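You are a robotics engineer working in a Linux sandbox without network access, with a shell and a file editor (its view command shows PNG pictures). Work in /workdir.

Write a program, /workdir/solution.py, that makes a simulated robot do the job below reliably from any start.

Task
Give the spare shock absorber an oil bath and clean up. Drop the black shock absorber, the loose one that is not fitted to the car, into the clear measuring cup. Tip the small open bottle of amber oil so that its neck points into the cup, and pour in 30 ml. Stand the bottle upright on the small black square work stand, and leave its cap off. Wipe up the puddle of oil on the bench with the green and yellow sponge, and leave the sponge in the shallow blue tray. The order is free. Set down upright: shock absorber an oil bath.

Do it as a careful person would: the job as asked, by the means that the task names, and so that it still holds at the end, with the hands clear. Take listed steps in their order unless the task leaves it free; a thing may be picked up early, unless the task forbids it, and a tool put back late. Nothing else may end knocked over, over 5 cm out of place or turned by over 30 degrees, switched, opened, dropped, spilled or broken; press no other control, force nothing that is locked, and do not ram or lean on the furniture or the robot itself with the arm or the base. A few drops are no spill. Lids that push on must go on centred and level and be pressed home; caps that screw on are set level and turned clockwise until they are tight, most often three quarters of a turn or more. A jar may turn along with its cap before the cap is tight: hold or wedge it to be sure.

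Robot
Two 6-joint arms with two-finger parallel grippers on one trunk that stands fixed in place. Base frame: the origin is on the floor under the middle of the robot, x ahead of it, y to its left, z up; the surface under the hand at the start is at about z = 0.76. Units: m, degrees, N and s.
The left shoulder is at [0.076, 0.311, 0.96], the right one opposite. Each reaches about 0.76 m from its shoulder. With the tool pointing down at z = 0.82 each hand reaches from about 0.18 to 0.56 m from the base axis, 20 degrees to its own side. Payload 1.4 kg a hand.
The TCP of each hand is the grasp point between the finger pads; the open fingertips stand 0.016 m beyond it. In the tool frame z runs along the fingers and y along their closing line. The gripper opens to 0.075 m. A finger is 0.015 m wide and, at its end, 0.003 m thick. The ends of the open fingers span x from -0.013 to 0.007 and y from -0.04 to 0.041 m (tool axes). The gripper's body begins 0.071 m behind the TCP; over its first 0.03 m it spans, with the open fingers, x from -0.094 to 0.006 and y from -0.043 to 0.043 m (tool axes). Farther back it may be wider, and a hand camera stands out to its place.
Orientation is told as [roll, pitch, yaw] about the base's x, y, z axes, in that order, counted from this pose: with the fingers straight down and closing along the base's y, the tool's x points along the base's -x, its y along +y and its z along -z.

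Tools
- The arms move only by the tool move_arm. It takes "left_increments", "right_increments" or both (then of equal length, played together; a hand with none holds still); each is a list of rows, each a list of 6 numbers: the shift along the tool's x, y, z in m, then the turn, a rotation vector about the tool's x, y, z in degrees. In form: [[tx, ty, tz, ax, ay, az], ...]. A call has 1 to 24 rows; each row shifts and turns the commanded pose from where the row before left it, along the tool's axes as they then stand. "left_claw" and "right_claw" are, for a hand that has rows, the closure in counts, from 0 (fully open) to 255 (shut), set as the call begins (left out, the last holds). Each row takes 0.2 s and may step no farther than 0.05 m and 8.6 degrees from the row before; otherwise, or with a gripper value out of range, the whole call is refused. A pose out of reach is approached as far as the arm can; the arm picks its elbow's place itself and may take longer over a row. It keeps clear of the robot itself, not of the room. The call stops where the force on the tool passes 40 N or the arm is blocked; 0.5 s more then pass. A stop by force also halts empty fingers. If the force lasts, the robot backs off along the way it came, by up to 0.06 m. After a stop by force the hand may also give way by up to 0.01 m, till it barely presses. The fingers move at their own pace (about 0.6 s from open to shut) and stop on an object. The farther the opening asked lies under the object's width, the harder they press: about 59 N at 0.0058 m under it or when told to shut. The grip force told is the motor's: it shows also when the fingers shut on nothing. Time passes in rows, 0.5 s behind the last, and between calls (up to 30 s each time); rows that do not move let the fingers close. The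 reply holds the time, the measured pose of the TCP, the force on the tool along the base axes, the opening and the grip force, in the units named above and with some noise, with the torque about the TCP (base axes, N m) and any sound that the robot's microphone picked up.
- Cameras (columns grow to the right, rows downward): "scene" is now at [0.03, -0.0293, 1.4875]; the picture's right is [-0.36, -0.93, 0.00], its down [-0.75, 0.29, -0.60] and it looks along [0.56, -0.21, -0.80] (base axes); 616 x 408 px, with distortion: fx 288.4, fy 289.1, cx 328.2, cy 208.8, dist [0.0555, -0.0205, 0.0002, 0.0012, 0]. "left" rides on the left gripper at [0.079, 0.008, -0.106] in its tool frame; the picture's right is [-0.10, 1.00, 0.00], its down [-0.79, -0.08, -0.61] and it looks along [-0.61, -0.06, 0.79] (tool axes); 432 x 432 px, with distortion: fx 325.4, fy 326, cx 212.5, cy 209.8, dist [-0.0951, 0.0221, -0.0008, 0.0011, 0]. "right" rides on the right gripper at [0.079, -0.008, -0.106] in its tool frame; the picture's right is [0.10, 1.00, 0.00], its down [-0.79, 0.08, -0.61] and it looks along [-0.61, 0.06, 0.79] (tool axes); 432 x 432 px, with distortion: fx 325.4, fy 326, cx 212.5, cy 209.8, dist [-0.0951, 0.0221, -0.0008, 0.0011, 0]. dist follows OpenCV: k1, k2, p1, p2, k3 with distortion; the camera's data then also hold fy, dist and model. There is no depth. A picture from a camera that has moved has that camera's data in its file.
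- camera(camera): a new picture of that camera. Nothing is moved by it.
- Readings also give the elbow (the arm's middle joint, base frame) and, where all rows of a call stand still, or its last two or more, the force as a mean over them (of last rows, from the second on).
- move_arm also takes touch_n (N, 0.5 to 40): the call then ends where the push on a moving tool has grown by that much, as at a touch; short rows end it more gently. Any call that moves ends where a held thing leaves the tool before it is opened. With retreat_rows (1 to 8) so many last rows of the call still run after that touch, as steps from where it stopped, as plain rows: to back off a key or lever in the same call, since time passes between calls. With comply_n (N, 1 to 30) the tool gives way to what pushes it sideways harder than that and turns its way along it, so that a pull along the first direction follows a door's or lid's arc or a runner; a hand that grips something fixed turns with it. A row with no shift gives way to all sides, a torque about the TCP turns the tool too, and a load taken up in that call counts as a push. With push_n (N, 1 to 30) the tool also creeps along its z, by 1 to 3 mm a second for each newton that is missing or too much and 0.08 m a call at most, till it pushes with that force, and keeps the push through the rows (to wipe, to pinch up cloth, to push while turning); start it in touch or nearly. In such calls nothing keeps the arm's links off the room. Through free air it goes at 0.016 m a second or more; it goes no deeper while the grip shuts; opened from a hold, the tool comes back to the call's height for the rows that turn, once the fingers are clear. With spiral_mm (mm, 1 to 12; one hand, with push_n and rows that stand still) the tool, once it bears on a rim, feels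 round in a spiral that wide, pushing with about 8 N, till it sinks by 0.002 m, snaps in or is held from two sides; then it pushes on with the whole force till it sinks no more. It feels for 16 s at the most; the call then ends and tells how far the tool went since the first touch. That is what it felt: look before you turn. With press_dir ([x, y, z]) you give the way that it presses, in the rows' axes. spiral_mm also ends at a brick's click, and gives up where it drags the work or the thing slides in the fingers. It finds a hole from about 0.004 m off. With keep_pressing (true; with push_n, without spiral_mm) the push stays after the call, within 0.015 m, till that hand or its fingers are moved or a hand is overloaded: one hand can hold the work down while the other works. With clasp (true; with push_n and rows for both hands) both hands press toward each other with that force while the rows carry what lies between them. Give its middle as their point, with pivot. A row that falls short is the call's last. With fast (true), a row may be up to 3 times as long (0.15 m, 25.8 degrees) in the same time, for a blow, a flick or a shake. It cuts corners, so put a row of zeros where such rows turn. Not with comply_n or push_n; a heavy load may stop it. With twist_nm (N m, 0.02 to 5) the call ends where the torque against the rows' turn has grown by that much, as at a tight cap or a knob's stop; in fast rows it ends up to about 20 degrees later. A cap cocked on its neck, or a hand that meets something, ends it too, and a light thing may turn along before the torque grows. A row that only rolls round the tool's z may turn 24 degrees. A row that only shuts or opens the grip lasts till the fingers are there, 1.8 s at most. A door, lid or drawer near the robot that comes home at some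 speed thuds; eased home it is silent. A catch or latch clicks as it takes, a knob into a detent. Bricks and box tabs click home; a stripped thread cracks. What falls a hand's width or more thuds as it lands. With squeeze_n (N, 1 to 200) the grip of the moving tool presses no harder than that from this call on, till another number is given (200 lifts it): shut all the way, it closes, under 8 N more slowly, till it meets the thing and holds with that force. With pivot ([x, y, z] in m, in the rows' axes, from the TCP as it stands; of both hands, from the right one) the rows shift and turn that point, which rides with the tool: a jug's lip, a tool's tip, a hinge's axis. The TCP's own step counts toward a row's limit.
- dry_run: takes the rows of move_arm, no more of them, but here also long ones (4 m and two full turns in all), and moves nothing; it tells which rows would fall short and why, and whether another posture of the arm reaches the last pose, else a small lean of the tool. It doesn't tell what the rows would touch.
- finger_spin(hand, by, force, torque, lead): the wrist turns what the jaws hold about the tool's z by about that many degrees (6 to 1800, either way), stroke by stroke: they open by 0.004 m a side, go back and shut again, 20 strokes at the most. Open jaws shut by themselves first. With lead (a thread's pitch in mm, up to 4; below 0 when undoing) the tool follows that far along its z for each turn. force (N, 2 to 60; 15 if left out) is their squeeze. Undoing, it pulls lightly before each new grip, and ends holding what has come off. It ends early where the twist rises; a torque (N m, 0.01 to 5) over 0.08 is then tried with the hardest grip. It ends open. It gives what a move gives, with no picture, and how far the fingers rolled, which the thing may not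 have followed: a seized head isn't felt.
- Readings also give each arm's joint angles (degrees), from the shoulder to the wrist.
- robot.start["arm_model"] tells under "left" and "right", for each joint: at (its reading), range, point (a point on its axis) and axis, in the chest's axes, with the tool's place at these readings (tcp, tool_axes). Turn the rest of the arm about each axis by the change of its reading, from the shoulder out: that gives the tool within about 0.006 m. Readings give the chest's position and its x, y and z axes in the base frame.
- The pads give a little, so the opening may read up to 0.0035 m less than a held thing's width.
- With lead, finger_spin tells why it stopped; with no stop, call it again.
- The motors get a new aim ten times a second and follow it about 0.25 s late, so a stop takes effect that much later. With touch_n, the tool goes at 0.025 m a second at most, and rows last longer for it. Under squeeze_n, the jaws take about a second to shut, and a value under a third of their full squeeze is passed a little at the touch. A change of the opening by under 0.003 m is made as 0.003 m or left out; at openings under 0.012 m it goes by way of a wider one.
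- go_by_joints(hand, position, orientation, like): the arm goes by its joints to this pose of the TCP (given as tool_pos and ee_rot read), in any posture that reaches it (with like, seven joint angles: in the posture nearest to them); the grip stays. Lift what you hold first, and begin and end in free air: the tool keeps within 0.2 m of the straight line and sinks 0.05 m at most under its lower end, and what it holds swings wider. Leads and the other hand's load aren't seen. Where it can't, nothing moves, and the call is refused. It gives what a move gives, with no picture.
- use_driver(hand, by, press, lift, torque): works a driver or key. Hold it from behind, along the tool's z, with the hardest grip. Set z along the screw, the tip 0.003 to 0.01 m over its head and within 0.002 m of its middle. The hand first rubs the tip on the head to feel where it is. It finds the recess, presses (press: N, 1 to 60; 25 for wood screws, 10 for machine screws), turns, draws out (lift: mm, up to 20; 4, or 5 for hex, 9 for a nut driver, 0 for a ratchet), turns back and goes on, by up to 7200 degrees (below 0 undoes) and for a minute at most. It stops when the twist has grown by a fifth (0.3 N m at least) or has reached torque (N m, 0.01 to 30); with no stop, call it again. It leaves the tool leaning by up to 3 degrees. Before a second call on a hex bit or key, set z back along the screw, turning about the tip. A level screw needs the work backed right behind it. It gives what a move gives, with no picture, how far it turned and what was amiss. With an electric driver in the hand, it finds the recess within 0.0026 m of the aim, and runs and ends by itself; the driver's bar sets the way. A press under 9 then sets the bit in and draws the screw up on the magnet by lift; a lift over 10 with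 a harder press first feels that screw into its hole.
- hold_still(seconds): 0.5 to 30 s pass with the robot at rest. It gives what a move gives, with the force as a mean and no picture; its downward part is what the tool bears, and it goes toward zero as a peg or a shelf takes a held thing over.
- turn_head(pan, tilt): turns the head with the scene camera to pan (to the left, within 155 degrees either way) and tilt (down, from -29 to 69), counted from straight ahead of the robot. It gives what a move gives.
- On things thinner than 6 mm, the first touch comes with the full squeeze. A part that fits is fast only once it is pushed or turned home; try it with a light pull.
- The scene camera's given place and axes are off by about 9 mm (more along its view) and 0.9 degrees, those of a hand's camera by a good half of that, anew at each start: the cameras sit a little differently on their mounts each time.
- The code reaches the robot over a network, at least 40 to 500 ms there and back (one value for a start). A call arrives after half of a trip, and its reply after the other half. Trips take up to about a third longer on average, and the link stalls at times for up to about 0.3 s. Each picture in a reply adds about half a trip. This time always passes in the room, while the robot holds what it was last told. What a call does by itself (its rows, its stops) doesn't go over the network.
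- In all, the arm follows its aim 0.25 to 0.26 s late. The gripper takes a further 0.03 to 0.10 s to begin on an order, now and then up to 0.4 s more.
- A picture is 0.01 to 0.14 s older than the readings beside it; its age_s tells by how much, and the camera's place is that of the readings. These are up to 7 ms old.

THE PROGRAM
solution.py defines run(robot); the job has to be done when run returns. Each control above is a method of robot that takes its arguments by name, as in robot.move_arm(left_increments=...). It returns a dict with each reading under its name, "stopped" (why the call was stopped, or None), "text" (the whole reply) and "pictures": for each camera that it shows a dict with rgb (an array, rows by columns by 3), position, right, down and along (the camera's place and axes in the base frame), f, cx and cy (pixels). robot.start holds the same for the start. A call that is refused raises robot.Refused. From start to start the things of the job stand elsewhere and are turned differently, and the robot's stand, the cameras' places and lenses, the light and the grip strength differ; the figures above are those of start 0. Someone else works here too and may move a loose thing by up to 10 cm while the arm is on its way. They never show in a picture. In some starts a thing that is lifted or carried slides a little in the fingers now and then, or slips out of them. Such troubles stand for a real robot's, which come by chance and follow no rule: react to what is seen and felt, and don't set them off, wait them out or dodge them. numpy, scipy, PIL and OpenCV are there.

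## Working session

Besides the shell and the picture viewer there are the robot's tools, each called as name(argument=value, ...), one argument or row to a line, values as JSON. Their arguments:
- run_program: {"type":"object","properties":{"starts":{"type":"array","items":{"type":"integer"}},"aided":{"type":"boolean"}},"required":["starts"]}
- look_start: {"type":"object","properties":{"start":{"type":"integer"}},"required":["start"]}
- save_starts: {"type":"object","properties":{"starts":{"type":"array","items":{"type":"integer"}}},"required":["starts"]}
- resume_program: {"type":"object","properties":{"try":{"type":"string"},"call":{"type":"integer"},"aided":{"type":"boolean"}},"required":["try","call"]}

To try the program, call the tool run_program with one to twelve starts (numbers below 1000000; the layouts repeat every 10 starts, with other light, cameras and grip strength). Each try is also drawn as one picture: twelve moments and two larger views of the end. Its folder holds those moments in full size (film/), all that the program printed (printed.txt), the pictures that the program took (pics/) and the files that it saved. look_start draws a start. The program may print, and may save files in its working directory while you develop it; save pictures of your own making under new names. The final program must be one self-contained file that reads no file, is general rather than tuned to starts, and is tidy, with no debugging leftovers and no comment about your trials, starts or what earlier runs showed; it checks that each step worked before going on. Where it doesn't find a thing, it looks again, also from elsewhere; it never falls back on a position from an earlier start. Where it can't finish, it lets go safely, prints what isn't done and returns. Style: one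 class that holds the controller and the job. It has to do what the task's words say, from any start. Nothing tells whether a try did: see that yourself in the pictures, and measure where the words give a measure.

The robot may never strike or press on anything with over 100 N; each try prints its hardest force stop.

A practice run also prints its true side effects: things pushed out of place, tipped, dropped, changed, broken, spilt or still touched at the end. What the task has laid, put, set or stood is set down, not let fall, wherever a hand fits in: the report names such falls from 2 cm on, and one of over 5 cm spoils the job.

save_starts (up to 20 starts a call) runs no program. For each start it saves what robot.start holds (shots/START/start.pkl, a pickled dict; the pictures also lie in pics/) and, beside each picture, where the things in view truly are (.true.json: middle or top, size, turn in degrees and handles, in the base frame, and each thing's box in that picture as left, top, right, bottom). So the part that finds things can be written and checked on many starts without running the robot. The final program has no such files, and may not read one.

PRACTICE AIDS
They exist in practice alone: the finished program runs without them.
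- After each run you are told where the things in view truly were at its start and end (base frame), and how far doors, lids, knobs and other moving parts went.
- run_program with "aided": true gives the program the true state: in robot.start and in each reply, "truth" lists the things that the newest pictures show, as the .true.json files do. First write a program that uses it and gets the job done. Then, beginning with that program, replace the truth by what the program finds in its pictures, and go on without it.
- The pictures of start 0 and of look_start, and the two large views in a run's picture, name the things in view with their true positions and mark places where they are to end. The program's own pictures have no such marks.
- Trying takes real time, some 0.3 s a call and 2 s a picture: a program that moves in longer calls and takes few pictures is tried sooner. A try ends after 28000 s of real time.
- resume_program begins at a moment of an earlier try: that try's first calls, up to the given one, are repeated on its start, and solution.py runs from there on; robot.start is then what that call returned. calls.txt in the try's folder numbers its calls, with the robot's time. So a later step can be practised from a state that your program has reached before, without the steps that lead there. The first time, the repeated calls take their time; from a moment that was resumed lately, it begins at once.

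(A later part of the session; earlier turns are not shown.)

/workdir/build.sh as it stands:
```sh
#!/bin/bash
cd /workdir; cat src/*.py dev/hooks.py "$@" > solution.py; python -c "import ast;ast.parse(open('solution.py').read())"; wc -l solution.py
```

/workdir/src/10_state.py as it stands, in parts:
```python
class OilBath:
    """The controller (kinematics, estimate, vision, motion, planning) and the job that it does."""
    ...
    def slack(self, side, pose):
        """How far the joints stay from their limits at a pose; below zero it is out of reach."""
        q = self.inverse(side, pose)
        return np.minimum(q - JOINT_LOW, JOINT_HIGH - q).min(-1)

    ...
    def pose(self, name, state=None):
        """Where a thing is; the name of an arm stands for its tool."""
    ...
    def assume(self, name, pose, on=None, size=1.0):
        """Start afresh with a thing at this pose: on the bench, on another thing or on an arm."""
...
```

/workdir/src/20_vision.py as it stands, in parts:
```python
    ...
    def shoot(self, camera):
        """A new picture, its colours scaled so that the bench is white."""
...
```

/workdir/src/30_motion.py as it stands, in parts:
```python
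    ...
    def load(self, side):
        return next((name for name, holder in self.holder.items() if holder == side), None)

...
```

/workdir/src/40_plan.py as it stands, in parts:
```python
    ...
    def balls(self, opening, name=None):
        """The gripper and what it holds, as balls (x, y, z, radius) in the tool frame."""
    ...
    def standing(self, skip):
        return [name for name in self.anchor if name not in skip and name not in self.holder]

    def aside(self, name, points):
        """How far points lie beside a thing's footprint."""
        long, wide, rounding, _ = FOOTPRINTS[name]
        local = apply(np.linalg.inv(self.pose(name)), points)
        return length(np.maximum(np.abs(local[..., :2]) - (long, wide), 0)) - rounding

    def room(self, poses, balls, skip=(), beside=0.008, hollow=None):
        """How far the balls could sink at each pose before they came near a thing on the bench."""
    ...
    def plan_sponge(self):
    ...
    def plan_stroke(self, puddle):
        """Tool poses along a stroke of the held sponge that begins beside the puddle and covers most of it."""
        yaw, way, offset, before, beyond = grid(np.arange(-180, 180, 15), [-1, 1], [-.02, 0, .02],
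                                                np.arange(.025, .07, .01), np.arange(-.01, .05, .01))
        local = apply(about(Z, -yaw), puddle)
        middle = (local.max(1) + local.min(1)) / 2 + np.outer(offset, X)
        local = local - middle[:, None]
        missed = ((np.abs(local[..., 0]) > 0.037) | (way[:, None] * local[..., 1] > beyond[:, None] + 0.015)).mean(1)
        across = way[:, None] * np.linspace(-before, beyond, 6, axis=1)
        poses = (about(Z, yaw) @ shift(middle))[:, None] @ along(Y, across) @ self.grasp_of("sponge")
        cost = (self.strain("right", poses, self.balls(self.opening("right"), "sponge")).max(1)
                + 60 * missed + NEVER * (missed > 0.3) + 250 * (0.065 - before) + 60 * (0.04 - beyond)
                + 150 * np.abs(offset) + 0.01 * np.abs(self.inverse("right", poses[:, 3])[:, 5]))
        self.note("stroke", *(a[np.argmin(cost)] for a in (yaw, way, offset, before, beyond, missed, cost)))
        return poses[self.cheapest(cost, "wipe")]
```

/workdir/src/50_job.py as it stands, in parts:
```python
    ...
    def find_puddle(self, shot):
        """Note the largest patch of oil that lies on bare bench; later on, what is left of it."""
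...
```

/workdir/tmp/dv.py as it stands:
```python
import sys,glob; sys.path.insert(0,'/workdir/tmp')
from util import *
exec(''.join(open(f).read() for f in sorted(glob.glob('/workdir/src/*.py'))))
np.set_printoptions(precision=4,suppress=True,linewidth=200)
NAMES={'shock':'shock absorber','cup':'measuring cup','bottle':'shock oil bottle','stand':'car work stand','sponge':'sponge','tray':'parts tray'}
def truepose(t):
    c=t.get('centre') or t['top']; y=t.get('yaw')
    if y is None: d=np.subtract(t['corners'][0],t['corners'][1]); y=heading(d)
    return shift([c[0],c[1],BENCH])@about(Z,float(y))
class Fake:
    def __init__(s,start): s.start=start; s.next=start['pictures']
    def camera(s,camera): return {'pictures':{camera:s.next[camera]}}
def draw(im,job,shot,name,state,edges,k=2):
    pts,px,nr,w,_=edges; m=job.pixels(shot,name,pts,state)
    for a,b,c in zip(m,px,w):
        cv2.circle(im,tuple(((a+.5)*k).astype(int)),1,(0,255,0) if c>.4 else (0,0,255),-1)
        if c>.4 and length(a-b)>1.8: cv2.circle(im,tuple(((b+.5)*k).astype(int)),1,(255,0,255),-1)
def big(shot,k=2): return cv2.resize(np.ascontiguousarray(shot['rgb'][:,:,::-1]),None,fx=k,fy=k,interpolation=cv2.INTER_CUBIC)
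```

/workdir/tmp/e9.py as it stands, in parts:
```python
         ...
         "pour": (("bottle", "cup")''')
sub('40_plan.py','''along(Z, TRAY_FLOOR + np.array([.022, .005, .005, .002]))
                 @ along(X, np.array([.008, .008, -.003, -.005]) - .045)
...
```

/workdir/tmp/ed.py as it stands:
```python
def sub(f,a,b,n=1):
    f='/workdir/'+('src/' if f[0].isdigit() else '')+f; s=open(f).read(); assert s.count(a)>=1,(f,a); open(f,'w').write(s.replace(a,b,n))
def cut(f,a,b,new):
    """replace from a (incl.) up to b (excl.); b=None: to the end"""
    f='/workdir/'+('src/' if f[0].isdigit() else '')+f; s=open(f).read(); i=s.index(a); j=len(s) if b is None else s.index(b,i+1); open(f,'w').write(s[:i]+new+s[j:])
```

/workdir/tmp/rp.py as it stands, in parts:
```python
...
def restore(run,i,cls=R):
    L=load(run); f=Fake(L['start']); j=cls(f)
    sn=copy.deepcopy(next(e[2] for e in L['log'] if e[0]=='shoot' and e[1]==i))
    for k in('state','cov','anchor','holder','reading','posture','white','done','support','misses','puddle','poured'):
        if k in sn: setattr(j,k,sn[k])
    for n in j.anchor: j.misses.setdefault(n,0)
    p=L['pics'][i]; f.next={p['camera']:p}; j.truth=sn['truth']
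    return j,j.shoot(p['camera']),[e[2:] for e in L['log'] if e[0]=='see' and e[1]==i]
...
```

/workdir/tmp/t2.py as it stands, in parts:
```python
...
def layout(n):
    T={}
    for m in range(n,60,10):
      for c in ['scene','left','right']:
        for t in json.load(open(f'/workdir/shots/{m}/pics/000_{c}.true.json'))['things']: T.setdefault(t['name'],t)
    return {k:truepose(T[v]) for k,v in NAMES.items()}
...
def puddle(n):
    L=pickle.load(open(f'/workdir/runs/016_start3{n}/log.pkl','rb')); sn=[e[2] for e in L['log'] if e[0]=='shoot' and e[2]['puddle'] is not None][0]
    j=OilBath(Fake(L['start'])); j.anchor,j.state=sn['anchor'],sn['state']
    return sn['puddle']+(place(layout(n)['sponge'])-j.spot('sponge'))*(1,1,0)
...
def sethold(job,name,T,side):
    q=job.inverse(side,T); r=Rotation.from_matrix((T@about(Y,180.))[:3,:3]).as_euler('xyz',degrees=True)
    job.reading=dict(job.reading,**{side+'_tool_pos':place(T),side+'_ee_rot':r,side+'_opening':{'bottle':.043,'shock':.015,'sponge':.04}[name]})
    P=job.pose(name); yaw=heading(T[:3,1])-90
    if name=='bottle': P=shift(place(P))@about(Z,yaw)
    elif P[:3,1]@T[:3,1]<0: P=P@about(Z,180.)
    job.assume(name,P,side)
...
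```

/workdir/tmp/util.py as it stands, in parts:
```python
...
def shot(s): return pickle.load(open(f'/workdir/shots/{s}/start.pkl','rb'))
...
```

```bash
cd /workdir && cat > tmp/w3.py <<'E'
__name__='x'; exec(open('tmp/t2.py').read())
for n in range(10):
    job=OilBath(Fake(shot(n))); job.shoot('scene')
    for k,v in layout(n).items(): job.assume(k,v)
    job.note=lambda k,*a: print(n,k,*[np.round(x,3) for x in a],end=' ')
    job.puddle=puddle(n)
    T=job.pose('sponge')@job.plan_sponge()[-1]; sethold(job,'sponge',T,'right'); t=time.time()
    W=job.plan_stroke(job.puddle); print('| room %.3f slack %.0f'%(job.room(W,job.balls(.04,'sponge')).min(),job.slack('right',W).min()),'gaps',{k:round(job.aside(k,job.puddle).min(),3) for k in job.standing([]) if job.aside(k,job.puddle).min()<.1},np.round(np.ptp(job.puddle,axis=0),3),'%.1fs'%(time.time()-t))
E
python tmp/w3.py; cd tmp; cat > w4.py <<'E'
from rp import *
class Q(R):
    def note(s,k,*a):
        if k=='stroke': print(k,np.round(a,3))
j,sh,sees=restore('023_start102',10,Q)
j.plan_stroke(j.puddle)
j.find_puddle(sh)
W=j.plan_stroke(j.puddle); print(j.room(W,j.balls(.04,'sponge')))
E
python w4.py
```

```text
0 stroke 45.0 1.0 0.0 0.065 0.04 0.0 0.034 | room 0.041 slack 37 gaps {'shock': np.float64(0.059), 'cup': np.float64(0.062)} [0.045 0.066 0.   ] 0.8s
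1 stroke 15.0 1.0 -0.02 0.065 0.02 0.069 8.606 | room 0.037 slack 33 gaps {'cup': np.float64(0.049)} [0.042 0.063 0.   ] 0.7s
2 stroke 45.0 -1.0 0.0 0.065 0.02 0.0 4.876 | room 0.018 slack 41 gaps {'bottle': np.float64(0.059)} [0.045 0.066 0.   ] 0.7s
3 stroke 30.0 1.0 -0.02 0.065 0.04 0.078 7.793 | room 0.038 slack 44 gaps {'shock': np.float64(0.06), 'bottle': np.float64(0.055)} [0.045 0.069 0.   ] 0.7s
4 stroke 60.0 -1.0 0.0 0.065 0.01 0.022 3.399 | room 0.044 slack 25 gaps {'cup': np.float64(0.091), 'bottle': np.float64(0.062)} [0.042 0.069 0.   ] 0.7s
5 stroke 45.0 -1.0 0.0 0.065 0.02 0.0 1.2 | room 0.042 slack 24 gaps {'bottle': np.float64(0.084)} [0.042 0.066 0.   ] 0.7s
6 stroke -15.0 1.0 0.0 0.065 0.03 0.0 2.349 | room 0.025 slack 27 gaps {'shock': np.float64(0.063), 'bottle': np.float64(0.072)} [0.042 0.063 0.   ] 0.6s
7 stroke 45.0 -1.0 0.0 0.065 0.04 0.0 0.028 | room 0.049 slack 39 gaps {'cup': np.float64(0.068)} [0.045 0.063 0.   ] 0.6s
8 stroke 60.0 -1.0 0.0 0.065 0.04 0.0 0.189 | room 0.059 slack 14 gaps {'bottle': np.float64(0.095)} [0.048 0.069 0.   ] 0.6s
9 stroke 15.0 1.0 0.0 0.065 0.04 0.0 0.186 | room 0.066 slack 29 gaps {'shock': np.float64(0.063)} [0.045 0.066 0.   ] 0.6s
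stroke [60.    -1.     0.     0.065  0.01   0.022 10.062]
stroke [60.    -1.     0.     0.065 -0.01   0.111 16.584]
[0.1668 0.135  0.1034 0.0723 0.0416 0.0116]
```

```bash
cd /workdir/tmp && python - <<'E'
from ed import *
sub('40_plan.py','[-1, 1], [-.02, 0, .02],','[-1, 1], np.arange(-.02, .03, .01),')
sub('40_plan.py','+ 60 * missed +','+ 120 * missed +')
E
python w4.py; cd ..; python tmp/w3.py; ./build.sh
```

```text
stroke [60.    -1.    -0.01   0.065  0.01   0.055 11.1  ]
stroke [60.    -1.    -0.01   0.065 -0.01   0.111 19.111]
[0.1756 0.1446 0.114  0.0841 0.0548 0.0248]
0 stroke 45.0 1.0 0.0 0.065 0.04 0.0 0.034 | room 0.041 slack 37 gaps {'shock': np.float64(0.059), 'cup': np.float64(0.062)} [0.045 0.066 0.   ] 1.2s
1 stroke 15.0 1.0 -0.01 0.065 0.02 0.0 3.359 | room 0.029 slack 29 gaps {'cup': np.float64(0.049)} [0.042 0.063 0.   ] 1.4s
2 stroke 45.0 -1.0 0.0 0.065 0.02 0.0 4.876 | room 0.018 slack 41 gaps {'bottle': np.float64(0.059)} [0.045 0.066 0.   ] 1.3s
3 stroke 45.0 1.0 -0.01 0.065 0.04 0.017 7.313 | room 0.018 slack 41 gaps {'shock': np.float64(0.06), 'bottle': np.float64(0.055)} [0.045 0.069 0.   ] 1.3s
4 stroke 60.0 -1.0 0.0 0.065 0.01 0.022 4.728 | room 0.044 slack 25 gaps {'cup': np.float64(0.091), 'bottle': np.float64(0.062)} [0.042 0.069 0.   ] 1.2s
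5 stroke 45.0 -1.0 0.0 0.065 0.02 0.0 1.2 | room 0.042 slack 24 gaps {'bottle': np.float64(0.084)} [0.042 0.066 0.   ] 1.1s
6 stroke -15.0 1.0 0.0 0.065 0.03 0.0 2.349 | room 0.025 slack 27 gaps {'shock': np.float64(0.063), 'bottle': np.float64(0.072)} [0.042 0.063 0.   ] 1.0s
7 stroke 45.0 -1.0 0.0 0.065 0.04 0.0 0.028 | room 0.049 slack 39 gaps {'cup': np.float64(0.068)} [0.045 0.063 0.   ] 1.1s
8 stroke 60.0 -1.0 0.0 0.065 0.04 0.0 0.189 | room 0.059 slack 14 gaps {'bottle': np.float64(0.095)} [0.048 0.069 0.   ] 1.1s
9 stroke 15.0 1.0 0.0 0.065 0.04 0.0 0.186 | room 0.066 slack 29 gaps {'shock': np.float64(0.063)} [0.045 0.066 0.   ] 1.1s
1462 solution.py
```

```bash
cd /workdir/tmp && cat > mv2.py <<'E'
import pickle,glob,numpy as np,sys
for f in sorted(glob.glob('/workdir/runs/0[12]*/log.pkl')):
    run=f.split('/')[-2]
    if int(run[:3])<16: continue
    try: L=pickle.load(open(f,'rb'))
    except Exception as e: continue
    last={}
    for e in L['log']:
        if e[0]!='sent' or len(e)<6: continue
        for k,v in e[5].items():
            c=np.array(v.get('centre') or v.get('top'))
            if k in last and not any(w in k for w in ([{'shock':'shock absorber','bottle':'bottle','sponge':'sponge'}[e[4]]] if e[4] else [])):
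                d=np.linalg.norm((c-last[k][0])[:2])
                if d>.035 and abs(c[2]-last[k][0][2])<.003: print(run,k,'t %.0f-%.0f'%(last[k][1],e[3]['t']),np.round(last[k][0],3),np.round((c-last[k][0])[:2],3),e[1],e[4],e[3][e[1]+'_tool_pos'])
            last[k]=(c,e[3]['t'])
E
python mv2.py
```

```text
016_start30 electric motor t 35-38 [ 0.755 -0.38   0.787] [0.   0.06] right None [0.3816, -0.133, 0.8918]
016_start30 electric motor t 38-41 [ 0.755 -0.32   0.787] [ 0.   -0.06] right None [0.4005, -0.1349, 0.8354]
016_start30 motor wire t 38-41 [ 0.651 -0.412  0.762] [0.035 0.   ] right None [0.4005, -0.1349, 0.8354]
016_start30 battery pack t 87-97 [ 0.725 -0.16   0.771] [-0.07 -0.01] left None [0.4581, 0.1639, 0.9702]
016_start30 battery pack t 101-105 [ 0.655 -0.17   0.771] [0.07 0.01] right None [0.5521, -0.2466, 0.9063]
016_start30 battery pack t 142-152 [ 0.725 -0.16   0.771] [-0.07 -0.01] left None [0.4586, 0.1634, 0.9727]
016_start30 battery pack t 156-160 [ 0.655 -0.17   0.771] [0.07 0.01] right None [0.5499, -0.2532, 0.9003]
016_start30 electric motor t 204-207 [ 0.755 -0.38   0.787] [0.   0.06] left None [0.5628, -0.0454, 0.827]
016_start30 front suspension arm t 242-248 [0.801 0.188 0.782] [-0.006 -0.079] left bottle [0.5245, 0.1756, 0.8978]
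016_start30 front suspension arm t 288-293 [0.795 0.109 0.782] [0.006 0.079] left bottle [0.5423, 0.0371, 0.9143]
016_start30 battery pack t 320-322 [ 0.725 -0.16   0.771] [-0.07 -0.01] left None [0.3098, 0.0912, 0.8819]
016_start30 front suspension arm t 330-331 [0.801 0.188 0.782] [-0.006 -0.079] left None [0.35, 0.1067, 0.781]
016_start30 battery pack t 341-344 [ 0.655 -0.17   0.771] [0.07 0.01] left shock [0.504, 0.1472, 0.8745]
016_start30 front suspension arm t 341-344 [0.795 0.109 0.782] [0.006 0.079] left shock [0.504, 0.1472, 0.8745]
016_start31 battery pack t 4-12 [ 0.705 -0.12   0.771] [0.07 0.01] left None [0.5034, 0.0838, 0.9502]
016_start31 battery pack t 16-18 [ 0.775 -0.11   0.771] [-0.07 -0.01] left None [0.4357, 0.1837, 0.9283]
016_start31 battery pack t 22-26 [ 0.705 -0.12   0.771] [0.07 0.01] right None [0.4748, -0.1308, 0.9553]
016_start31 electric motor t 26-30 [ 0.805 -0.33   0.787] [0.   0.06] right None [0.4529, -0.0806, 0.9548]
016_start31 motor wire t 117-119 [ 0.701 -0.362  0.762] [0.035 0.   ] right sponge [0.5863, -0.095, 0.8438]
016_start31 electric motor t 117-119 [ 0.805 -0.27   0.787] [ 0.   -0.06] right sponge [0.5863, -0.095, 0.8438]
016_start31 front suspension arm t 117-119 [0.851 0.238 0.782] [-0.006 -0.079] right sponge [0.5863, -0.095, 0.8438]
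016_start31 motor wire t 122-124 [ 0.736 -0.362  0.762] [-0.035  0.   ] right sponge [0.5826, -0.0932, 0.8226]
016_start31 electric motor t 131-134 [ 0.805 -0.33   0.787] [0.   0.06] right None [0.5447, -0.0541, 0.9008]
016_start31 motor wire t 134-136 [ 0.701 -0.362  0.762] [0.035 0.   ] right None [0.5445, -0.0546, 0.9704]
016_start31 electric motor t 146-148 [ 0.805 -0.27   0.787] [ 0.   -0.06] right None [0.563, -0.0709, 0.8566]
016_start31 electric motor t 160-166 [ 0.805 -0.33   0.787] [0.   0.06] right None [0.5388, -0.055, 0.909]
016_start31 electric motor t 166-168 [ 0.805 -0.27   0.787] [ 0.   -0.06] right None [0.5636, -0.0682, 0.8577]
016_start31 motor wire t 176-178 [ 0.736 -0.362  0.762] [-0.035  0.   ] right sponge [0.5363, -0.0096, 0.8887]
016_start31 electric motor t 176-178 [ 0.805 -0.33   0.787] [0.   0.06] right sponge [0.5363, -0.0096, 0.8887]
016_start31 motor wire t 178-181 [ 0.701 -0.362  0.762] [0.035 0.   ] right sponge [0.5781, -0.0937, 0.8413]
016_start31 electric motor t 178-181 [ 0.805 -0.27   0.787] [ 0.   -0.06] right sponge [0.5781, -0.0937, 0.8413]
016_start31 motor wire t 181-183 [ 0.736 -0.362  0.762] [-0.035  0.   ] right sponge [0.5759, -0.0911, 0.8243]
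016_start31 electric motor t 191-194 [ 0.805 -0.33   0.787] [0.   0.06] right None [0.5394, -0.0551, 0.8953]
016_start31 motor wire t 194-196 [ 0.701 -0.362  0.762] [0.035 0.   ] right None [0.5391, -0.0552, 0.9552]
016_start31 battery pack t 200-209 [ 0.775 -0.11   0.771] [-0.07 -0.01] left None [0.4758, 0.1551, 0.979]
016_start31 front suspension arm t 200-209 [0.845 0.159 0.782] [0.006 0.079] left None [0.4758, 0.1551, 0.979]
016_start31 motor wire t 212-217 [ 0.736 -0.362  0.762] [-0.035  0.   ] right None [0.5298, -0.0329, 0.8957]
016_start31 battery pack t 212-217 [ 0.705 -0.12   0.771] [0.07 0.01] right None [0.5298, -0.0329, 0.8957]
016_start31 front suspension arm t 212-217 [0.851 0.238 0.782] [-0.006 -0.079] right None [0.5298, -0.0329, 0.8957]
016_start31 motor wire t 217-220 [ 0.701 -0.362  0.762] [0.035 0.   ] right None [0.5572, -0.0644, 0.8551]
016_start31 electric motor t 220-222 [ 0.805 -0.27   0.787] [ 0.   -0.06] right None [0.5801, -0.0872, 0.8058]
016_start31 front suspension arm t 228-233 [0.845 0.159 0.782] [0.006 0.079] right sponge [0.4816, 0.0873, 0.8278]
016_start31 motor wire t 239-243 [ 0.736 -0.362  0.762] [-0.035  0.   ] right sponge [0.5387, -0.0051, 0.9011]
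016_start31 electric motor t 239-243 [ 0.805 -0.33   0.787] [0.   0.06] right sponge [0.5387, -0.0051, 0.9011]
016_start31 front suspension arm t 239-243 [0.851 0.238 0.782] [-0.006 -0.079] right sponge [0.5387, -0.0051, 0.9011]
016_start31 motor wire t 243-245 [ 0.701 -0.362  0.762] [0.035 0.   ] right sponge [0.5757, -0.0949, 0.8447]
016_start31 electric motor t 243-245 [ 0.805 -0.27   0.787] [ 0.   -0.06] right sponge [0.5757, -0.0949, 0.8447]
016_start31 electric motor t 256-258 [ 0.805 -0.33   0.787] [0.   0.06] right None [0.5439, -0.0526, 0.9032]
016_start31 motor wire t 258-261 [ 0.736 -0.362  0.762] [-0.035  0.   ] right None [0.5433, -0.0519, 0.9799]
016_start31 front suspension arm t 265-273 [0.845 0.159 0.782] [0.006 0.079] left None [0.4759, 0.1524, 0.9764]
016_start31 front suspension arm t 277-282 [0.851 0.238 0.782] [-0.006 -0.079] right None [0.5285, -0.0375, 0.899]
016_start31 motor wire t 282-284 [ 0.701 -0.362  0.762] [0.035 0.   ] right None [0.5495, -0.0661, 0.8415]
016_start31 electric motor t 284-286 [ 0.805 -0.27   0.787] [ 0.   -0.06] right None [0.5669, -0.0897, 0.8015]
016_start31 electric motor t 292-295 [ 0.805 -0.33   0.787] [0.   0.06] right sponge [0.5285, -0.0104, 0.8974]
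016_start31 electric motor t 295-297 [ 0.805 -0.27   0.787] [ 0.   -0.06] right sponge [0.5718, -0.0923, 0.845]
016_start31 electric motor t 306-308 [ 0.805 -0.33   0.787] [0.   0.06] right None [0.5291, -0.0583, 0.8986]
016_start31 battery pack t 315-323 [ 0.775 -0.11   0.771] [-0.07 -0.01] left None [0.4761, 0.1541, 0.9773]
016_start31 front suspension arm t 315-323 [0.845 0.159 0.782] [0.006 0.079] left None [0.4761, 0.1541, 0.9773]
016_start31 battery pack t 327-331 [ 0.705 -0.12   0.771] [0.07 0.01] right None [0.5077, -0.0527, 0.9007]
016_start31 electric motor t 331-334 [ 0.805 -0.27   0.787] [ 0.   -0.06] right None [0.5372, -0.0748, 0.8529]
016_start31 electric motor t 362-364 [ 0.805 -0.33   0.787] [0.   0.06] left None [0.5951, 0.014, 0.8438]
016_start31 battery pack t 373-380 [ 0.775 -0.11   0.771] [-0.07 -0.01] left bottle [0.4313, 0.1544, 0.9109]
016_start31 battery pack t 380-384 [ 0.705 -0.12   0.771] [0.07 0.01] right None [0.4707, -0.0408, 0.8799]
016_start31 front suspension arm t 380-384 [0.851 0.238 0.782] [-0.006 -0.079] right None [0.4707, -0.0408, 0.8799]
016_start31 front suspension arm t 384-388 [0.845 0.159 0.782] [0.006 0.079] left bottle [0.4265, 0.1521, 0.8699]
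016_start31 battery pack t 410-415 [ 0.775 -0.11   0.771] [-0.07 -0.01] right None [0.249, -0.5066, 1.0335]
016_start31 battery pack t 415-420 [ 0.705 -0.12   0.771] [0.07 0.01] left bottle [0.5966, 0.0677, 0.9239]
016_start31 battery pack t 433-435 [ 0.775 -0.11   0.771] [-0.07 -0.01] left None [0.6253, 0.1589, 0.9066]
016_start31 battery pack t 449-453 [ 0.705 -0.12   0.771] [0.07 0.01] left None [0.2707, 0.5003, 1.0305]
016_start31 battery pack t 453-456 [ 0.775 -0.11   0.771] [-0.07 -0.01] left None [0.5584, 0.2662, 0.8906]
016_start31 front suspension arm t 453-456 [0.851 0.238 0.782] [-0.006 -0.079] left None [0.5584, 0.2662, 0.8906]
016_start31 front suspension arm t 467-475 [0.845 0.159 0.782] [0.006 0.079] left None [0.472, 0.1484, 0.9893]
016_start31 front suspension arm t 478-482 [0.851 0.238 0.782] [-0.006 -0.079] left None [0.5755, 0.2663, 0.9109]
016_start31 front suspension arm t 501-510 [0.845 0.159 0.782] [0.006 0.079] left None [0.4727, 0.1504, 0.9827]
016_start31 front suspension arm t 513-517 [0.851 0.238 0.782] [-0.006 -0.079] left None [0.5687, 0.2658, 0.9056]
016_start31 body clip t 531-536 [0.857 0.224 0.829] [-0.005 -0.057] left shock [0.413, 0.258, 0.9035]
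016_start31 front suspension arm t 536-538 [0.845 0.159 0.782] [0.006 0.079] left shock [0.4548, 0.1736, 0.9048]
016_start31 battery pack t 541-544 [ 0.705 -0.12   0.771] [0.07 0.01] left shock [0.4543, 0.1728, 0.8492]
016_start31 battery pack t 548-552 [ 0.775 -0.11   0.771] [-0.07 -0.01] left None [0.4391, 0.1872, 0.9273]
016_start32 battery pack t 15-18 [ 0.775 -0.16   0.771] [-0.07 -0.01] left None [0.5755, 0.1891, 0.9392]
016_start32 front suspension arm t 15-18 [0.851 0.188 0.782] [-0.006 -0.079] left None [0.5755, 0.1891, 0.9392]
016_start32 battery pack t 25-29 [ 0.705 -0.17   0.771] [0.07 0.01] right None [0.4614, -0.1795, 0.9587]
016_start32 electric motor t 29-33 [ 0.805 -0.38   0.787] [0.   0.06] right None [0.4485, -0.1349, 0.9575]
016_start32 front suspension arm t 44-47 [0.845 0.109 0.782] [0.006 0.079] right sponge [0.5086, 0.0484, 0.8305]
016_start32 electric motor t 53-58 [ 0.805 -0.32   0.787] [ 0.   -0.06] right sponge [0.4984, -0.0773, 0.8893]
016_start32 front suspension arm t 53-58 [0.851 0.188 0.782] [-0.006 -0.079] right sponge [0.4984, -0.0773, 0.8893]
016_start32 motor wire t 58-60 [ 0.736 -0.412  0.762] [-0.035  0.   ] right sponge [0.5401, -0.1622, 0.8367]
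016_start32 motor wire t 70-73 [ 0.701 -0.412  0.762] [0.035 0.   ] right None [0.5072, -0.1174, 0.9522]
016_start32 electric motor t 77-83 [ 0.805 -0.38   0.787] [0.   0.06] left None [0.5214, 0.0036, 0.8501]
016_start32 front suspension arm t 77-83 [0.845 0.109 0.782] [0.006 0.079] left None [0.5214, 0.0036, 0.8501]
016_start32 front suspension arm t 93-100 [0.851 0.188 0.782] [-0.006 -0.079] left bottle [0.5633, 0.208, 0.8989]
016_start32 battery pack t 100-101 [ 0.775 -0.16   0.771] [-0.07 -0.01] left bottle [0.5623, 0.2318, 0.9024]
016_start32 battery pack t 142-148 [ 0.705 -0.17   0.771] [0.07 0.01] left bottle [0.5903, 0.0518, 0.9245]
016_start32 front suspension arm t 142-148 [0.845 0.109 0.782] [0.006 0.079] left bottle [0.5903, 0.0518, 0.9245]
016_start32 body clip t 148-150 [0.852 0.117 0.829] [0.005 0.057] left bottle [0.6672, 0.0946, 0.8977]
016_start32 front suspension arm t 167-172 [0.851 0.188 0.782] [-0.006 -0.079] left None [0.51, 0.1881, 0.8947]
016_start32 body clip t 167-172 [0.857 0.174 0.829] [-0.005 -0.057] left None [0.51, 0.1881, 0.8947]
016_start32 battery pack t 172-173 [ 0.775 -0.16   0.771] [-0.07 -0.01] left None [0.5102, 0.1881, 0.8923]
016_start32 battery pack t 173-176 [ 0.705 -0.17   0.771] [0.07 0.01] left None [0.5155, 0.1891, 0.8296]
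016_start32 battery pack t 182-184 [ 0.775 -0.16   0.771] [-0.07 -0.01] left shock [0.5229, 0.19, 0.8195]
016_start33 front suspension arm t 14-18 [0.801 0.188 0.782] [-0.006 -0.079] left None [0.516, 0.1844, 0.9556]
016_start33 front suspension arm t 41-44 [0.795 0.109 0.782] [0.006 0.079] right sponge [0.4179, 0.0415, 0.8277]
016_start33 electric motor t 56-58 [ 0.755 -0.38   0.787] [0.   0.06] right sponge [0.5461, -0.1476, 0.8368]
016_start33 electric motor t 59-61 [ 0.755 -0.32   0.787] [ 0.   -0.06] right sponge [0.544, -0.1459, 0.8181]
016_start33 motor shaft t 59-61 [ 0.755 -0.38   0.794] [0.   0.06] right sponge [0.544, -0.1459, 0.8181]
016_start33 battery pack t 74-82 [ 0.725 -0.16   0.771] [-0.07 -0.01] left None [0.4737, 0.1676, 0.9712]
016_start33 battery pack t 86-89 [ 0.655 -0.17   0.771] [0.07 0.01] right None [0.517, -0.1524, 0.91]
016_start33 electric motor t 97-99 [ 0.755 -0.38   0.787] [0.   0.06] right sponge [0.4671, -0.1103, 0.9269]
016_start33 electric motor t 99-101 [ 0.755 -0.32   0.787] [ 0.   -0.06] right sponge [0.5469, -0.1484, 0.8427]
016_start33 battery pack t 118-126 [ 0.725 -0.16   0.771] [-0.07 -0.01] left None [0.4703, 0.168, 0.9709]
016_start33 battery pack t 130-133 [ 0.655 -0.17   0.771] [0.07 0.01] right None [0.513, -0.1574, 0.9166]
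016_start33 electric motor t 143-144 [ 0.755 -0.38   0.787] [0.   0.06] right sponge [0.5403, -0.1455, 0.8437]
016_start33 motor shaft t 143-144 [ 0.755 -0.32   0.794] [ 0.   -0.06] right sponge [0.5403, -0.1455, 0.8437]
016_start33 electric motor t 144-146 [ 0.755 -0.32   0.787] [ 0.   -0.06] right sponge [0.5414, -0.1459, 0.8272]
016_start33 motor shaft t 144-146 [ 0.755 -0.38   0.794] [0.   0.06] right sponge [0.5414, -0.1459, 0.8272]
016_start33 battery pack t 160-168 [ 0.725 -0.16   0.771] [-0.07 -0.01] left None [0.4708, 0.1634, 0.9712]
016_start33 battery pack t 172-175 [ 0.655 -0.17   0.771] [0.07 0.01] right None [0.5126, -0.1561, 0.9222]
016_start33 motor wire t 172-175 [ 0.686 -0.412  0.762] [-0.035  0.   ] right None [0.5126, -0.1561, 0.9222]
016_start33 electric motor t 186-188 [ 0.755 -0.38   0.787] [0.   0.06] right sponge [0.5426, -0.1423, 0.8416]
016_start33 motor wire t 186-188 [ 0.651 -0.412  0.762] [0.035 0.   ] right sponge [0.5426, -0.1423, 0.8416]
016_start33 motor shaft t 186-188 [ 0.755 -0.32   0.794] [ 0.   -0.06] right sponge [0.5426, -0.1423, 0.8416]
016_start33 electric motor t 188-190 [ 0.755 -0.32   0.787] [ 0.   -0.06] right sponge [0.5398, -0.1396, 0.8244]
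016_start33 motor wire t 188-190 [ 0.686 -0.412  0.762] [-0.035  0.   ] right sponge [0.5398, -0.1396, 0.8244]
016_start33 motor shaft t 188-190 [ 0.755 -0.38   0.794] [0.   0.06] right sponge [0.5398, -0.1396, 0.8244]
016_start33 battery pack t 204-212 [ 0.725 -0.16   0.771] [-0.07 -0.01] left None [0.47, 0.1669, 0.9709]
016_start33 battery pack t 216-220 [ 0.655 -0.17   0.771] [0.07 0.01] right None [0.506, -0.146, 0.9211]
016_start33 front suspension arm t 222-224 [0.801 0.188 0.782] [-0.006 -0.079] right None [0.5401, -0.1439, 0.8109]
016_start33 electric motor t 231-233 [ 0.755 -0.38   0.787] [0.   0.06] right sponge [0.5426, -0.1346, 0.8393]
016_start33 motor wire t 231-233 [ 0.651 -0.412  0.762] [0.035 0.   ] right sponge [0.5426, -0.1346, 0.8393]
016_start33 motor shaft t 231-233 [ 0.755 -0.32   0.794] [ 0.   -0.06] right sponge [0.5426, -0.1346, 0.8393]
016_start33 electric motor t 233-235 [ 0.755 -0.32   0.787] [ 0.   -0.06] right sponge [0.5371, -0.1357, 0.8156]
016_start33 motor shaft t 233-235 [ 0.755 -0.38   0.794] [0.   0.06] right sponge [0.5371, -0.1357, 0.8156]
016_start33 battery pack t 249-257 [ 0.725 -0.16   0.771] [-0.07 -0.01] left None [0.4725, 0.1684, 0.9698]
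016_start33 front suspension arm t 249-257 [0.795 0.109 0.782] [0.006 0.079] left None [0.4725, 0.1684, 0.9698]
016_start33 battery pack t 260-264 [ 0.655 -0.17   0.771] [0.07 0.01] right None [0.5086, -0.1395, 0.9095]
016_start33 electric motor t 273-275 [ 0.755 -0.38   0.787] [0.   0.06] right sponge [0.5466, -0.1317, 0.8386]
016_start33 motor shaft t 273-275 [ 0.755 -0.32   0.794] [ 0.   -0.06] right sponge [0.5466, -0.1317, 0.8386]
016_start33 motor shaft t 275-277 [ 0.755 -0.38   0.794] [0.   0.06] right sponge [0.5424, -0.1309, 0.8193]
< truncated lines 139-1119 >
...ght sponge [0.4964, -0.0692, 0.8147]
021_start89 electric motor t 76-78 [ 0.805 -0.37   0.787] [ 0.   -0.06] right sponge [0.5812, -0.3131, 0.8323]
021_start89 motor shaft t 106-108 [ 0.805 -0.43   0.794] [0.   0.06] right None [0.5509, -0.311, 0.9145]
021_start89 electric motor t 144-147 [ 0.805 -0.43   0.787] [0.   0.06] left None [0.6095, -0.0574, 0.832]
021_start89 front suspension arm t 154-161 [0.851 0.138 0.782] [-0.006 -0.079] left bottle [0.5466, 0.2127, 0.8979]
021_start89 battery pack t 208-213 [ 0.775 -0.21   0.771] [-0.07 -0.01] left bottle [0.5507, 0.1699, 0.9141]
021_start89 front suspension arm t 213-216 [0.845 0.059 0.782] [0.006 0.079] left bottle [0.6699, 0.0507, 0.8905]
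021_start89 battery pack t 213-216 [ 0.705 -0.22   0.771] [0.07 0.01] left bottle [0.6699, 0.0507, 0.8905]
021_start89 body clip t 216-218 [0.852 0.067 0.829] [0.005 0.057] left bottle [0.6721, 0.0488, 0.8783]
021_start89 battery pack t 235-241 [ 0.775 -0.21   0.771] [-0.07 -0.01] left None [0.4629, 0.0742, 0.8876]
021_start89 battery pack t 241-243 [ 0.705 -0.22   0.771] [0.07 0.01] left None [0.463, 0.0743, 0.8876]
021_start89 front suspension arm t 257-261 [0.851 0.138 0.782] [-0.006 -0.079] left shock [0.4567, 0.1767, 0.8787]
021_start89 battery pack t 261-263 [ 0.775 -0.21   0.771] [-0.07 -0.01] left shock [0.5377, 0.1754, 0.8751]
021_start93 front suspension arm t 10-14 [0.801 0.188 0.782] [-0.006 -0.079] left None [0.4945, 0.1764, 0.9541]
021_start93 battery pack t 10-14 [ 0.725 -0.16   0.771] [-0.07 -0.01] left None [0.4945, 0.1764, 0.9541]
021_start93 battery pack t 21-24 [ 0.655 -0.17   0.771] [0.07 0.01] right None [0.4617, -0.1916, 0.9576]
021_start93 motor wire t 30-33 [ 0.651 -0.412  0.762] [0.035 0.   ] right None [0.4206, -0.1699, 0.842]
021_start93 front suspension arm t 38-42 [0.795 0.109 0.782] [0.006 0.079] right sponge [0.4466, -0.017, 0.8182]
021_start93 motor wire t 38-42 [ 0.686 -0.412  0.762] [-0.035  0.   ] right sponge [0.4466, -0.017, 0.8182]
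021_start93 electric motor t 38-42 [ 0.755 -0.38   0.787] [0.   0.06] right sponge [0.4466, -0.017, 0.8182]
021_start93 electric motor t 57-62 [ 0.755 -0.32   0.787] [ 0.   -0.06] right sponge [0.4654, -0.2629, 0.8869]
021_start93 motor wire t 62-64 [ 0.651 -0.412  0.762] [0.035 0.   ] right sponge [0.5487, -0.1423, 0.8392]
021_start93 motor shaft t 64-66 [ 0.755 -0.38   0.794] [0.   0.06] right sponge [0.5475, -0.1449, 0.8202]
021_start93 front suspension arm t 121-124 [0.801 0.188 0.782] [-0.006 -0.079] left bottle [0.4846, 0.1853, 0.9003]
021_start93 front suspension arm t 124-129 [0.795 0.109 0.782] [0.006 0.079] right None [0.5301, -0.0142, 0.8946]
021_start93 electric motor t 129-133 [ 0.755 -0.38   0.787] [0.   0.06] left bottle [0.4764, 0.1705, 0.8504]
021_start93 body clip t 133-135 [0.802 0.117 0.829] [0.005 0.057] left bottle [0.4782, 0.1745, 0.8478]
021_start93 front suspension arm t 151-156 [0.801 0.188 0.782] [-0.006 -0.079] right None [0.2602, -0.4961, 1.0307]
021_start93 front suspension arm t 156-160 [0.795 0.109 0.782] [0.006 0.079] left bottle [0.5032, 0.056, 0.9186]
021_start93 body clip t 177-183 [0.807 0.174 0.829] [-0.005 -0.057] left None [0.3718, 0.2146, 0.8784]
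021_start93 front suspension arm t 184-186 [0.801 0.188 0.782] [-0.006 -0.079] left None [0.3752, 0.1897, 0.8218]
021_start93 front suspension arm t 186-189 [0.795 0.109 0.782] [0.006 0.079] left None [0.3775, 0.1678, 0.7759]
021_start93 battery pack t 186-189 [ 0.725 -0.16   0.771] [-0.07 -0.01] left None [0.3775, 0.1678, 0.7759]
021_start93 front suspension arm t 194-200 [0.801 0.188 0.782] [-0.006 -0.079] left shock [0.3957, 0.2476, 0.8703]
021_start93 battery pack t 204-206 [ 0.655 -0.17   0.771] [0.07 0.01] left shock [0.491, 0.2196, 0.8257]
021_start93 battery pack t 210-214 [ 0.725 -0.16   0.771] [-0.07 -0.01] left None [0.485, 0.2149, 0.9188]
021_start94 battery pack t 16-20 [ 0.825 -0.21   0.771] [-0.07 -0.01] left None [0.5861, 0.1286, 0.9168]
021_start94 front suspension arm t 16-20 [0.901 0.138 0.782] [-0.006 -0.079] left None [0.5861, 0.1286, 0.9168]
021_start94 battery pack t 28-32 [ 0.755 -0.22   0.771] [0.07 0.01] right None [0.512, -0.1936, 0.9539]
021_start94 electric motor t 45-48 [ 0.855 -0.43   0.787] [0.   0.06] right None [0.4627, -0.147, 0.7901]
021_start94 front suspension arm t 57-60 [0.895 0.059 0.782] [0.006 0.079] right sponge [0.5396, -0.0272, 0.795]
021_start94 electric motor t 73-80 [ 0.855 -0.37   0.787] [ 0.   -0.06] right sponge [0.6536, -0.2392, 0.8846]
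021_start94 front suspension arm t 123-125 [0.901 0.138 0.782] [-0.006 -0.079] right None [0.6096, -0.1666, 0.8498]
021_start94 electric motor t 123-125 [ 0.855 -0.43   0.787] [0.   0.06] right None [0.6096, -0.1666, 0.8498]
021_start94 electric motor t 125-131 [ 0.855 -0.37   0.787] [ 0.   -0.06] right None [0.5647, -0.2021, 0.9082]
021_start94 front suspension arm t 139-146 [0.895 0.059 0.782] [0.006 0.079] left None [0.574, -0.0145, 0.9197]
021_start94 battery pack t 164-169 [ 0.825 -0.21   0.771] [-0.07 -0.01] left bottle [0.5982, 0.1787, 0.9091]
021_start94 front suspension arm t 164-169 [0.901 0.138 0.782] [-0.006 -0.079] left bottle [0.5982, 0.1787, 0.9091]
021_start94 battery pack t 169-173 [ 0.755 -0.22   0.771] [0.07 0.01] right None [0.5276, -0.1227, 0.8985]
021_start94 battery pack t 206-210 [ 0.825 -0.21   0.771] [-0.07 -0.01] right None [0.2454, -0.4966, 1.0311]
021_start94 battery pack t 210-216 [ 0.755 -0.22   0.771] [0.07 0.01] left bottle [0.5969, 0.1359, 0.9199]
021_start94 battery pack t 217-221 [ 0.825 -0.21   0.771] [-0.07 -0.01] left bottle [0.7096, 0.0574, 0.8963]
021_start94 front suspension arm t 217-221 [0.895 0.059 0.782] [0.006 0.079] left bottle [0.7096, 0.0574, 0.8963]
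021_start94 body clip t 222-224 [0.902 0.067 0.829] [0.005 0.057] left bottle [0.711, 0.0585, 0.8843]
021_start94 battery pack t 230-233 [ 0.755 -0.22   0.771] [0.07 0.01] left None [0.6579, 0.0593, 0.9045]
021_start94 front suspension arm t 248-251 [0.901 0.138 0.782] [-0.006 -0.079] left None [0.4726, 0.1774, 0.8309]
021_start94 battery pack t 264-266 [ 0.825 -0.21   0.771] [-0.07 -0.01] left shock [0.5863, 0.136, 0.8954]
021_start94 battery pack t 266-270 [ 0.755 -0.22   0.771] [0.07 0.01] left shock [0.5848, 0.1339, 0.847]
021_start94 battery pack t 274-278 [ 0.825 -0.21   0.771] [-0.07 -0.01] left None [0.5441, 0.1464, 0.9229]
021_start95 battery pack t 5-13 [ 0.755 -0.12   0.771] [0.07 0.01] left None [0.5738, 0.1354, 0.9242]
021_start95 battery pack t 13-18 [ 0.825 -0.11   0.771] [-0.07 -0.01] left None [0.6057, 0.2644, 0.9269]
021_start95 front suspension arm t 13-18 [0.901 0.238 0.782] [-0.006 -0.079] left None [0.6057, 0.2644, 0.9269]
021_start95 battery pack t 25-29 [ 0.755 -0.12   0.771] [0.07 0.01] right None [0.5469, -0.1568, 0.9419]
021_start95 electric motor t 29-34 [ 0.855 -0.33   0.787] [0.   0.06] right None [0.519, -0.0588, 0.9499]
021_start95 electric motor t 34-38 [ 0.855 -0.27   0.787] [ 0.   -0.06] right None [0.5012, -0.089, 0.8824]
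021_start95 front suspension arm t 48-52 [0.895 0.159 0.782] [0.006 0.079] right sponge [0.5022, 0.1502, 0.824]
021_start95 front suspension arm t 69-76 [0.901 0.238 0.782] [-0.006 -0.079] right sponge [0.5323, -0.061, 0.884]
021_start95 front suspension arm t 127-134 [0.895 0.159 0.782] [0.006 0.079] left None [0.5907, 0.0544, 0.9271]
021_start95 body clip t 134-138 [0.907 0.224 0.829] [-0.005 -0.057] left None [0.5976, 0.0454, 0.8529]
021_start95 motor shaft t 138-140 [ 0.855 -0.33   0.794] [0.   0.06] left None [0.6276, 0.0305, 0.8425]
021_start95 front suspension arm t 148-153 [0.901 0.238 0.782] [-0.006 -0.079] left bottle [0.6154, 0.349, 0.904]
021_start95 battery pack t 162-166 [ 0.825 -0.11   0.771] [-0.07 -0.01] left bottle [0.6132, 0.3638, 0.852]
021_start95 body clip t 162-166 [0.902 0.167 0.829] [0.005 0.057] left bottle [0.6132, 0.3638, 0.852]
021_start95 body clip t 176-179 [0.907 0.224 0.829] [-0.005 -0.057] left bottle [0.6148, 0.3692, 0.8619]
021_start95 battery pack t 186-191 [ 0.755 -0.12   0.771] [0.07 0.01] left bottle [0.6179, 0.3501, 0.9123]
021_start95 front suspension arm t 196-201 [0.895 0.159 0.782] [0.006 0.079] left bottle [0.6001, 0.0218, 0.9269]
021_start95 battery pack t 201-204 [ 0.825 -0.11   0.771] [-0.07 -0.01] left bottle [0.7188, 0.1459, 0.9042]
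021_start95 body clip t 204-206 [0.902 0.167 0.829] [0.005 0.057] left bottle [0.7196, 0.1422, 0.8853]
021_start95 shock absorber t 232-234 [0.473 0.273 0.768] [0.063 0.055] left None [0.4405, 0.24, 0.8295]
023_start102 battery pack t 14-18 [ 0.775 -0.16   0.771] [-0.07 -0.01] left None [0.5557, 0.1747, 0.9443]
023_start102 front suspension arm t 14-18 [0.851 0.188 0.782] [-0.006 -0.079] left None [0.5557, 0.1747, 0.9443]
023_start102 battery pack t 24-28 [ 0.705 -0.17   0.771] [0.07 0.01] right None [0.4514, -0.1825, 0.9588]
023_start102 electric motor t 28-32 [ 0.805 -0.38   0.787] [0.   0.06] right None [0.4464, -0.1354, 0.9565]
023_start102 motor wire t 32-34 [ 0.736 -0.412  0.762] [-0.035  0.   ] right None [0.3776, -0.1341, 0.897]
023_start102 motor wire t 34-36 [ 0.701 -0.412  0.762] [0.035 0.   ] right None [0.3948, -0.1325, 0.8374]
023_start102 front suspension arm t 42-45 [0.845 0.109 0.782] [0.006 0.079] right sponge [0.4266, 0.067, 0.8171]
023_start102 electric motor t 97-100 [ 0.805 -0.32   0.787] [ 0.   -0.06] right sponge [0.5433, -0.163, 0.8339]
023_start102 electric motor t 132-136 [ 0.805 -0.38   0.787] [0.   0.06] right None [0.4743, -0.1143, 0.9762]
023_start102 electric motor t 140-143 [ 0.805 -0.32   0.787] [ 0.   -0.06] right None [0.5203, -0.1723, 0.9152]
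023_start102 electric motor t 174-178 [ 0.805 -0.38   0.787] [0.   0.06] right None [0.4741, -0.1144, 0.976]
023_start102 battery pack t 187-190 [ 0.775 -0.16   0.771] [-0.07 -0.01] left None [0.5994, 0.0761, 0.8452]
023_start102 body clip t 187-190 [0.852 0.117 0.829] [0.005 0.057] left None [0.5994, 0.0761, 0.8452]
023_start102 battery pack t 190-192 [ 0.705 -0.17   0.771] [0.07 0.01] left None [0.5998, 0.0763, 0.9002]
023_start102 battery pack t 212-215 [ 0.775 -0.16   0.771] [-0.07 -0.01] left None [0.5963, 0.0737, 0.8433]
023_start102 battery pack t 215-217 [ 0.705 -0.17   0.771] [0.07 0.01] left None [0.5975, 0.0749, 0.8976]
023_start102 battery pack t 238-241 [ 0.775 -0.16   0.771] [-0.07 -0.01] left None [0.6043, 0.0782, 0.8705]
023_start102 battery pack t 241-243 [ 0.705 -0.17   0.771] [0.07 0.01] left None [0.6059, 0.0789, 0.9245]
023_start102 battery pack t 263-266 [ 0.775 -0.16   0.771] [-0.07 -0.01] left None [0.6031, 0.0774, 0.8712]
023_start102 battery pack t 266-268 [ 0.705 -0.17   0.771] [0.07 0.01] left None [0.6239, 0.0451, 0.8407]
023_start102 battery pack t 291-294 [ 0.775 -0.16   0.771] [-0.07 -0.01] left None [0.5998, 0.0735, 0.8441]
023_start102 battery pack t 294-296 [ 0.705 -0.17   0.771] [0.07 0.01] left None [0.6005, 0.0736, 0.8991]
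023_start102 battery pack t 316-319 [ 0.775 -0.16   0.771] [-0.07 -0.01] left None [0.6001, 0.0742, 0.8439]
023_start102 battery pack t 319-321 [ 0.705 -0.17   0.771] [0.07 0.01] left None [0.6015, 0.074, 0.899]
023_start102 battery pack t 350-352 [ 0.775 -0.16   0.771] [-0.07 -0.01] left None [0.5997, 0.0739, 0.8434]
023_start102 battery pack t 352-354 [ 0.705 -0.17   0.771] [0.07 0.01] left None [0.5997, 0.0741, 0.897]
023_start102 battery pack t 375-378 [ 0.775 -0.16   0.771] [-0.07 -0.01] left None [0.6013, 0.0741, 0.8478]
023_start102 battery pack t 378-380 [ 0.705 -0.17   0.771] [0.07 0.01] left None [0.6005, 0.0745, 0.9017]
023_start102 battery pack t 400-403 [ 0.775 -0.16   0.771] [-0.07 -0.01] left None [0.6003, 0.0738, 0.8443]
023_start102 battery pack t 403-405 [ 0.705 -0.17   0.771] [0.07 0.01] left None [0.6005, 0.0734, 0.8982]
023_start102 battery pack t 466-469 [ 0.775 -0.16   0.771] [-0.07 -0.01] left None [0.5985, 0.0724, 0.868]
023_start102 body clip t 466-469 [0.857 0.174 0.829] [-0.005 -0.057] left None [0.5985, 0.0724, 0.868]
023_start102 battery pack t 469-471 [ 0.705 -0.17   0.771] [0.07 0.01] left None [0.5999, 0.0725, 0.9276]
023_start102 battery pack t 500-503 [ 0.775 -0.16   0.771] [-0.07 -0.01] left None [0.5988, 0.0727, 0.8688]
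023_start102 body clip t 500-503 [0.852 0.117 0.829] [0.005 0.057] left None [0.5988, 0.0727, 0.8688]
023_start102 battery pack t 503-505 [ 0.705 -0.17   0.771] [0.07 0.01] left None [0.5998, 0.0727, 0.9275]
023_start102 battery pack t 520-524 [ 0.775 -0.16   0.771] [-0.07 -0.01] left None [0.5093, 0.1929, 0.8866]
023_start102 front suspension arm t 520-524 [0.851 0.188 0.782] [-0.006 -0.079] left None [0.5093, 0.1929, 0.8866]
023_start102 front suspension arm t 558-566 [0.845 0.109 0.782] [0.006 0.079] left None [0.4738, 0.168, 0.9731]
023_start104 battery pack t 14-18 [ 0.825 -0.21   0.771] [-0.07 -0.01] left None [0.5796, 0.1403, 0.9237]
023_start104 front suspension arm t 14-18 [0.901 0.138 0.782] [-0.006 -0.079] left None [0.5796, 0.1403, 0.9237]
023_start104 battery pack t 25-28 [ 0.755 -0.22   0.771] [0.07 0.01] right None [0.5047, -0.2043, 0.9467]
023_start104 electric motor t 40-42 [ 0.855 -0.43   0.787] [0.   0.06] right None [0.4613, -0.1467, 0.7906]
023_start104 front suspension arm t 45-48 [0.895 0.059 0.782] [0.006 0.079] right sponge [0.4704, 0.024, 0.8143]
023_start104 electric motor t 64-69 [ 0.855 -0.37   0.787] [ 0.   -0.06] right sponge [0.6532, -0.2372, 0.8813]
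023_start104 front suspension arm t 108-110 [0.901 0.138 0.782] [-0.006 -0.079] right None [0.6048, -0.1661, 0.8411]
023_start104 electric motor t 108-110 [ 0.855 -0.43   0.787] [0.   0.06] right None [0.6048, -0.1661, 0.8411]
023_start104 electric motor t 110-115 [ 0.855 -0.37   0.787] [ 0.   -0.06] right None [0.5655, -0.1992, 0.904]
023_start104 front suspension arm t 122-128 [0.895 0.059 0.782] [0.006 0.079] left None [0.5688, -0.0146, 0.9173]
023_start104 battery pack t 170-175 [ 0.825 -0.21   0.771] [-0.07 -0.01] left bottle [0.5963, 0.1816, 0.9073]
023_start104 front suspension arm t 170-175 [0.901 0.138 0.782] [-0.006 -0.079] left bottle [0.5963, 0.1816, 0.9073]
023_start104 battery pack t 175-179 [ 0.755 -0.22   0.771] [0.07 0.01] right None [0.5286, -0.1284, 0.8882]
023_start104 electric motor t 175-179 [ 0.855 -0.43   0.787] [0.   0.06] right None [0.5286, -0.1284, 0.8882]
023_start104 battery pack t 208-212 [ 0.825 -0.21   0.771] [-0.07 -0.01] right None [0.247, -0.4984, 1.0269]
023_start104 battery pack t 212-217 [ 0.755 -0.22   0.771] [0.07 0.01] left bottle [0.5892, 0.097, 0.9139]
023_start104 front suspension arm t 212-217 [0.895 0.059 0.782] [0.006 0.079] left bottle [0.5892, 0.097, 0.9139]
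023_start104 battery pack t 218-222 [ 0.825 -0.21   0.771] [-0.07 -0.01] left bottle [0.7058, 0.0591, 0.8949]
023_start104 body clip t 223-224 [0.902 0.067 0.829] [0.005 0.057] left bottle [0.7049, 0.0579, 0.8849]
023_start104 front suspension arm t 243-245 [0.901 0.138 0.782] [-0.006 -0.079] left None [0.4751, 0.1784, 0.8321]
```

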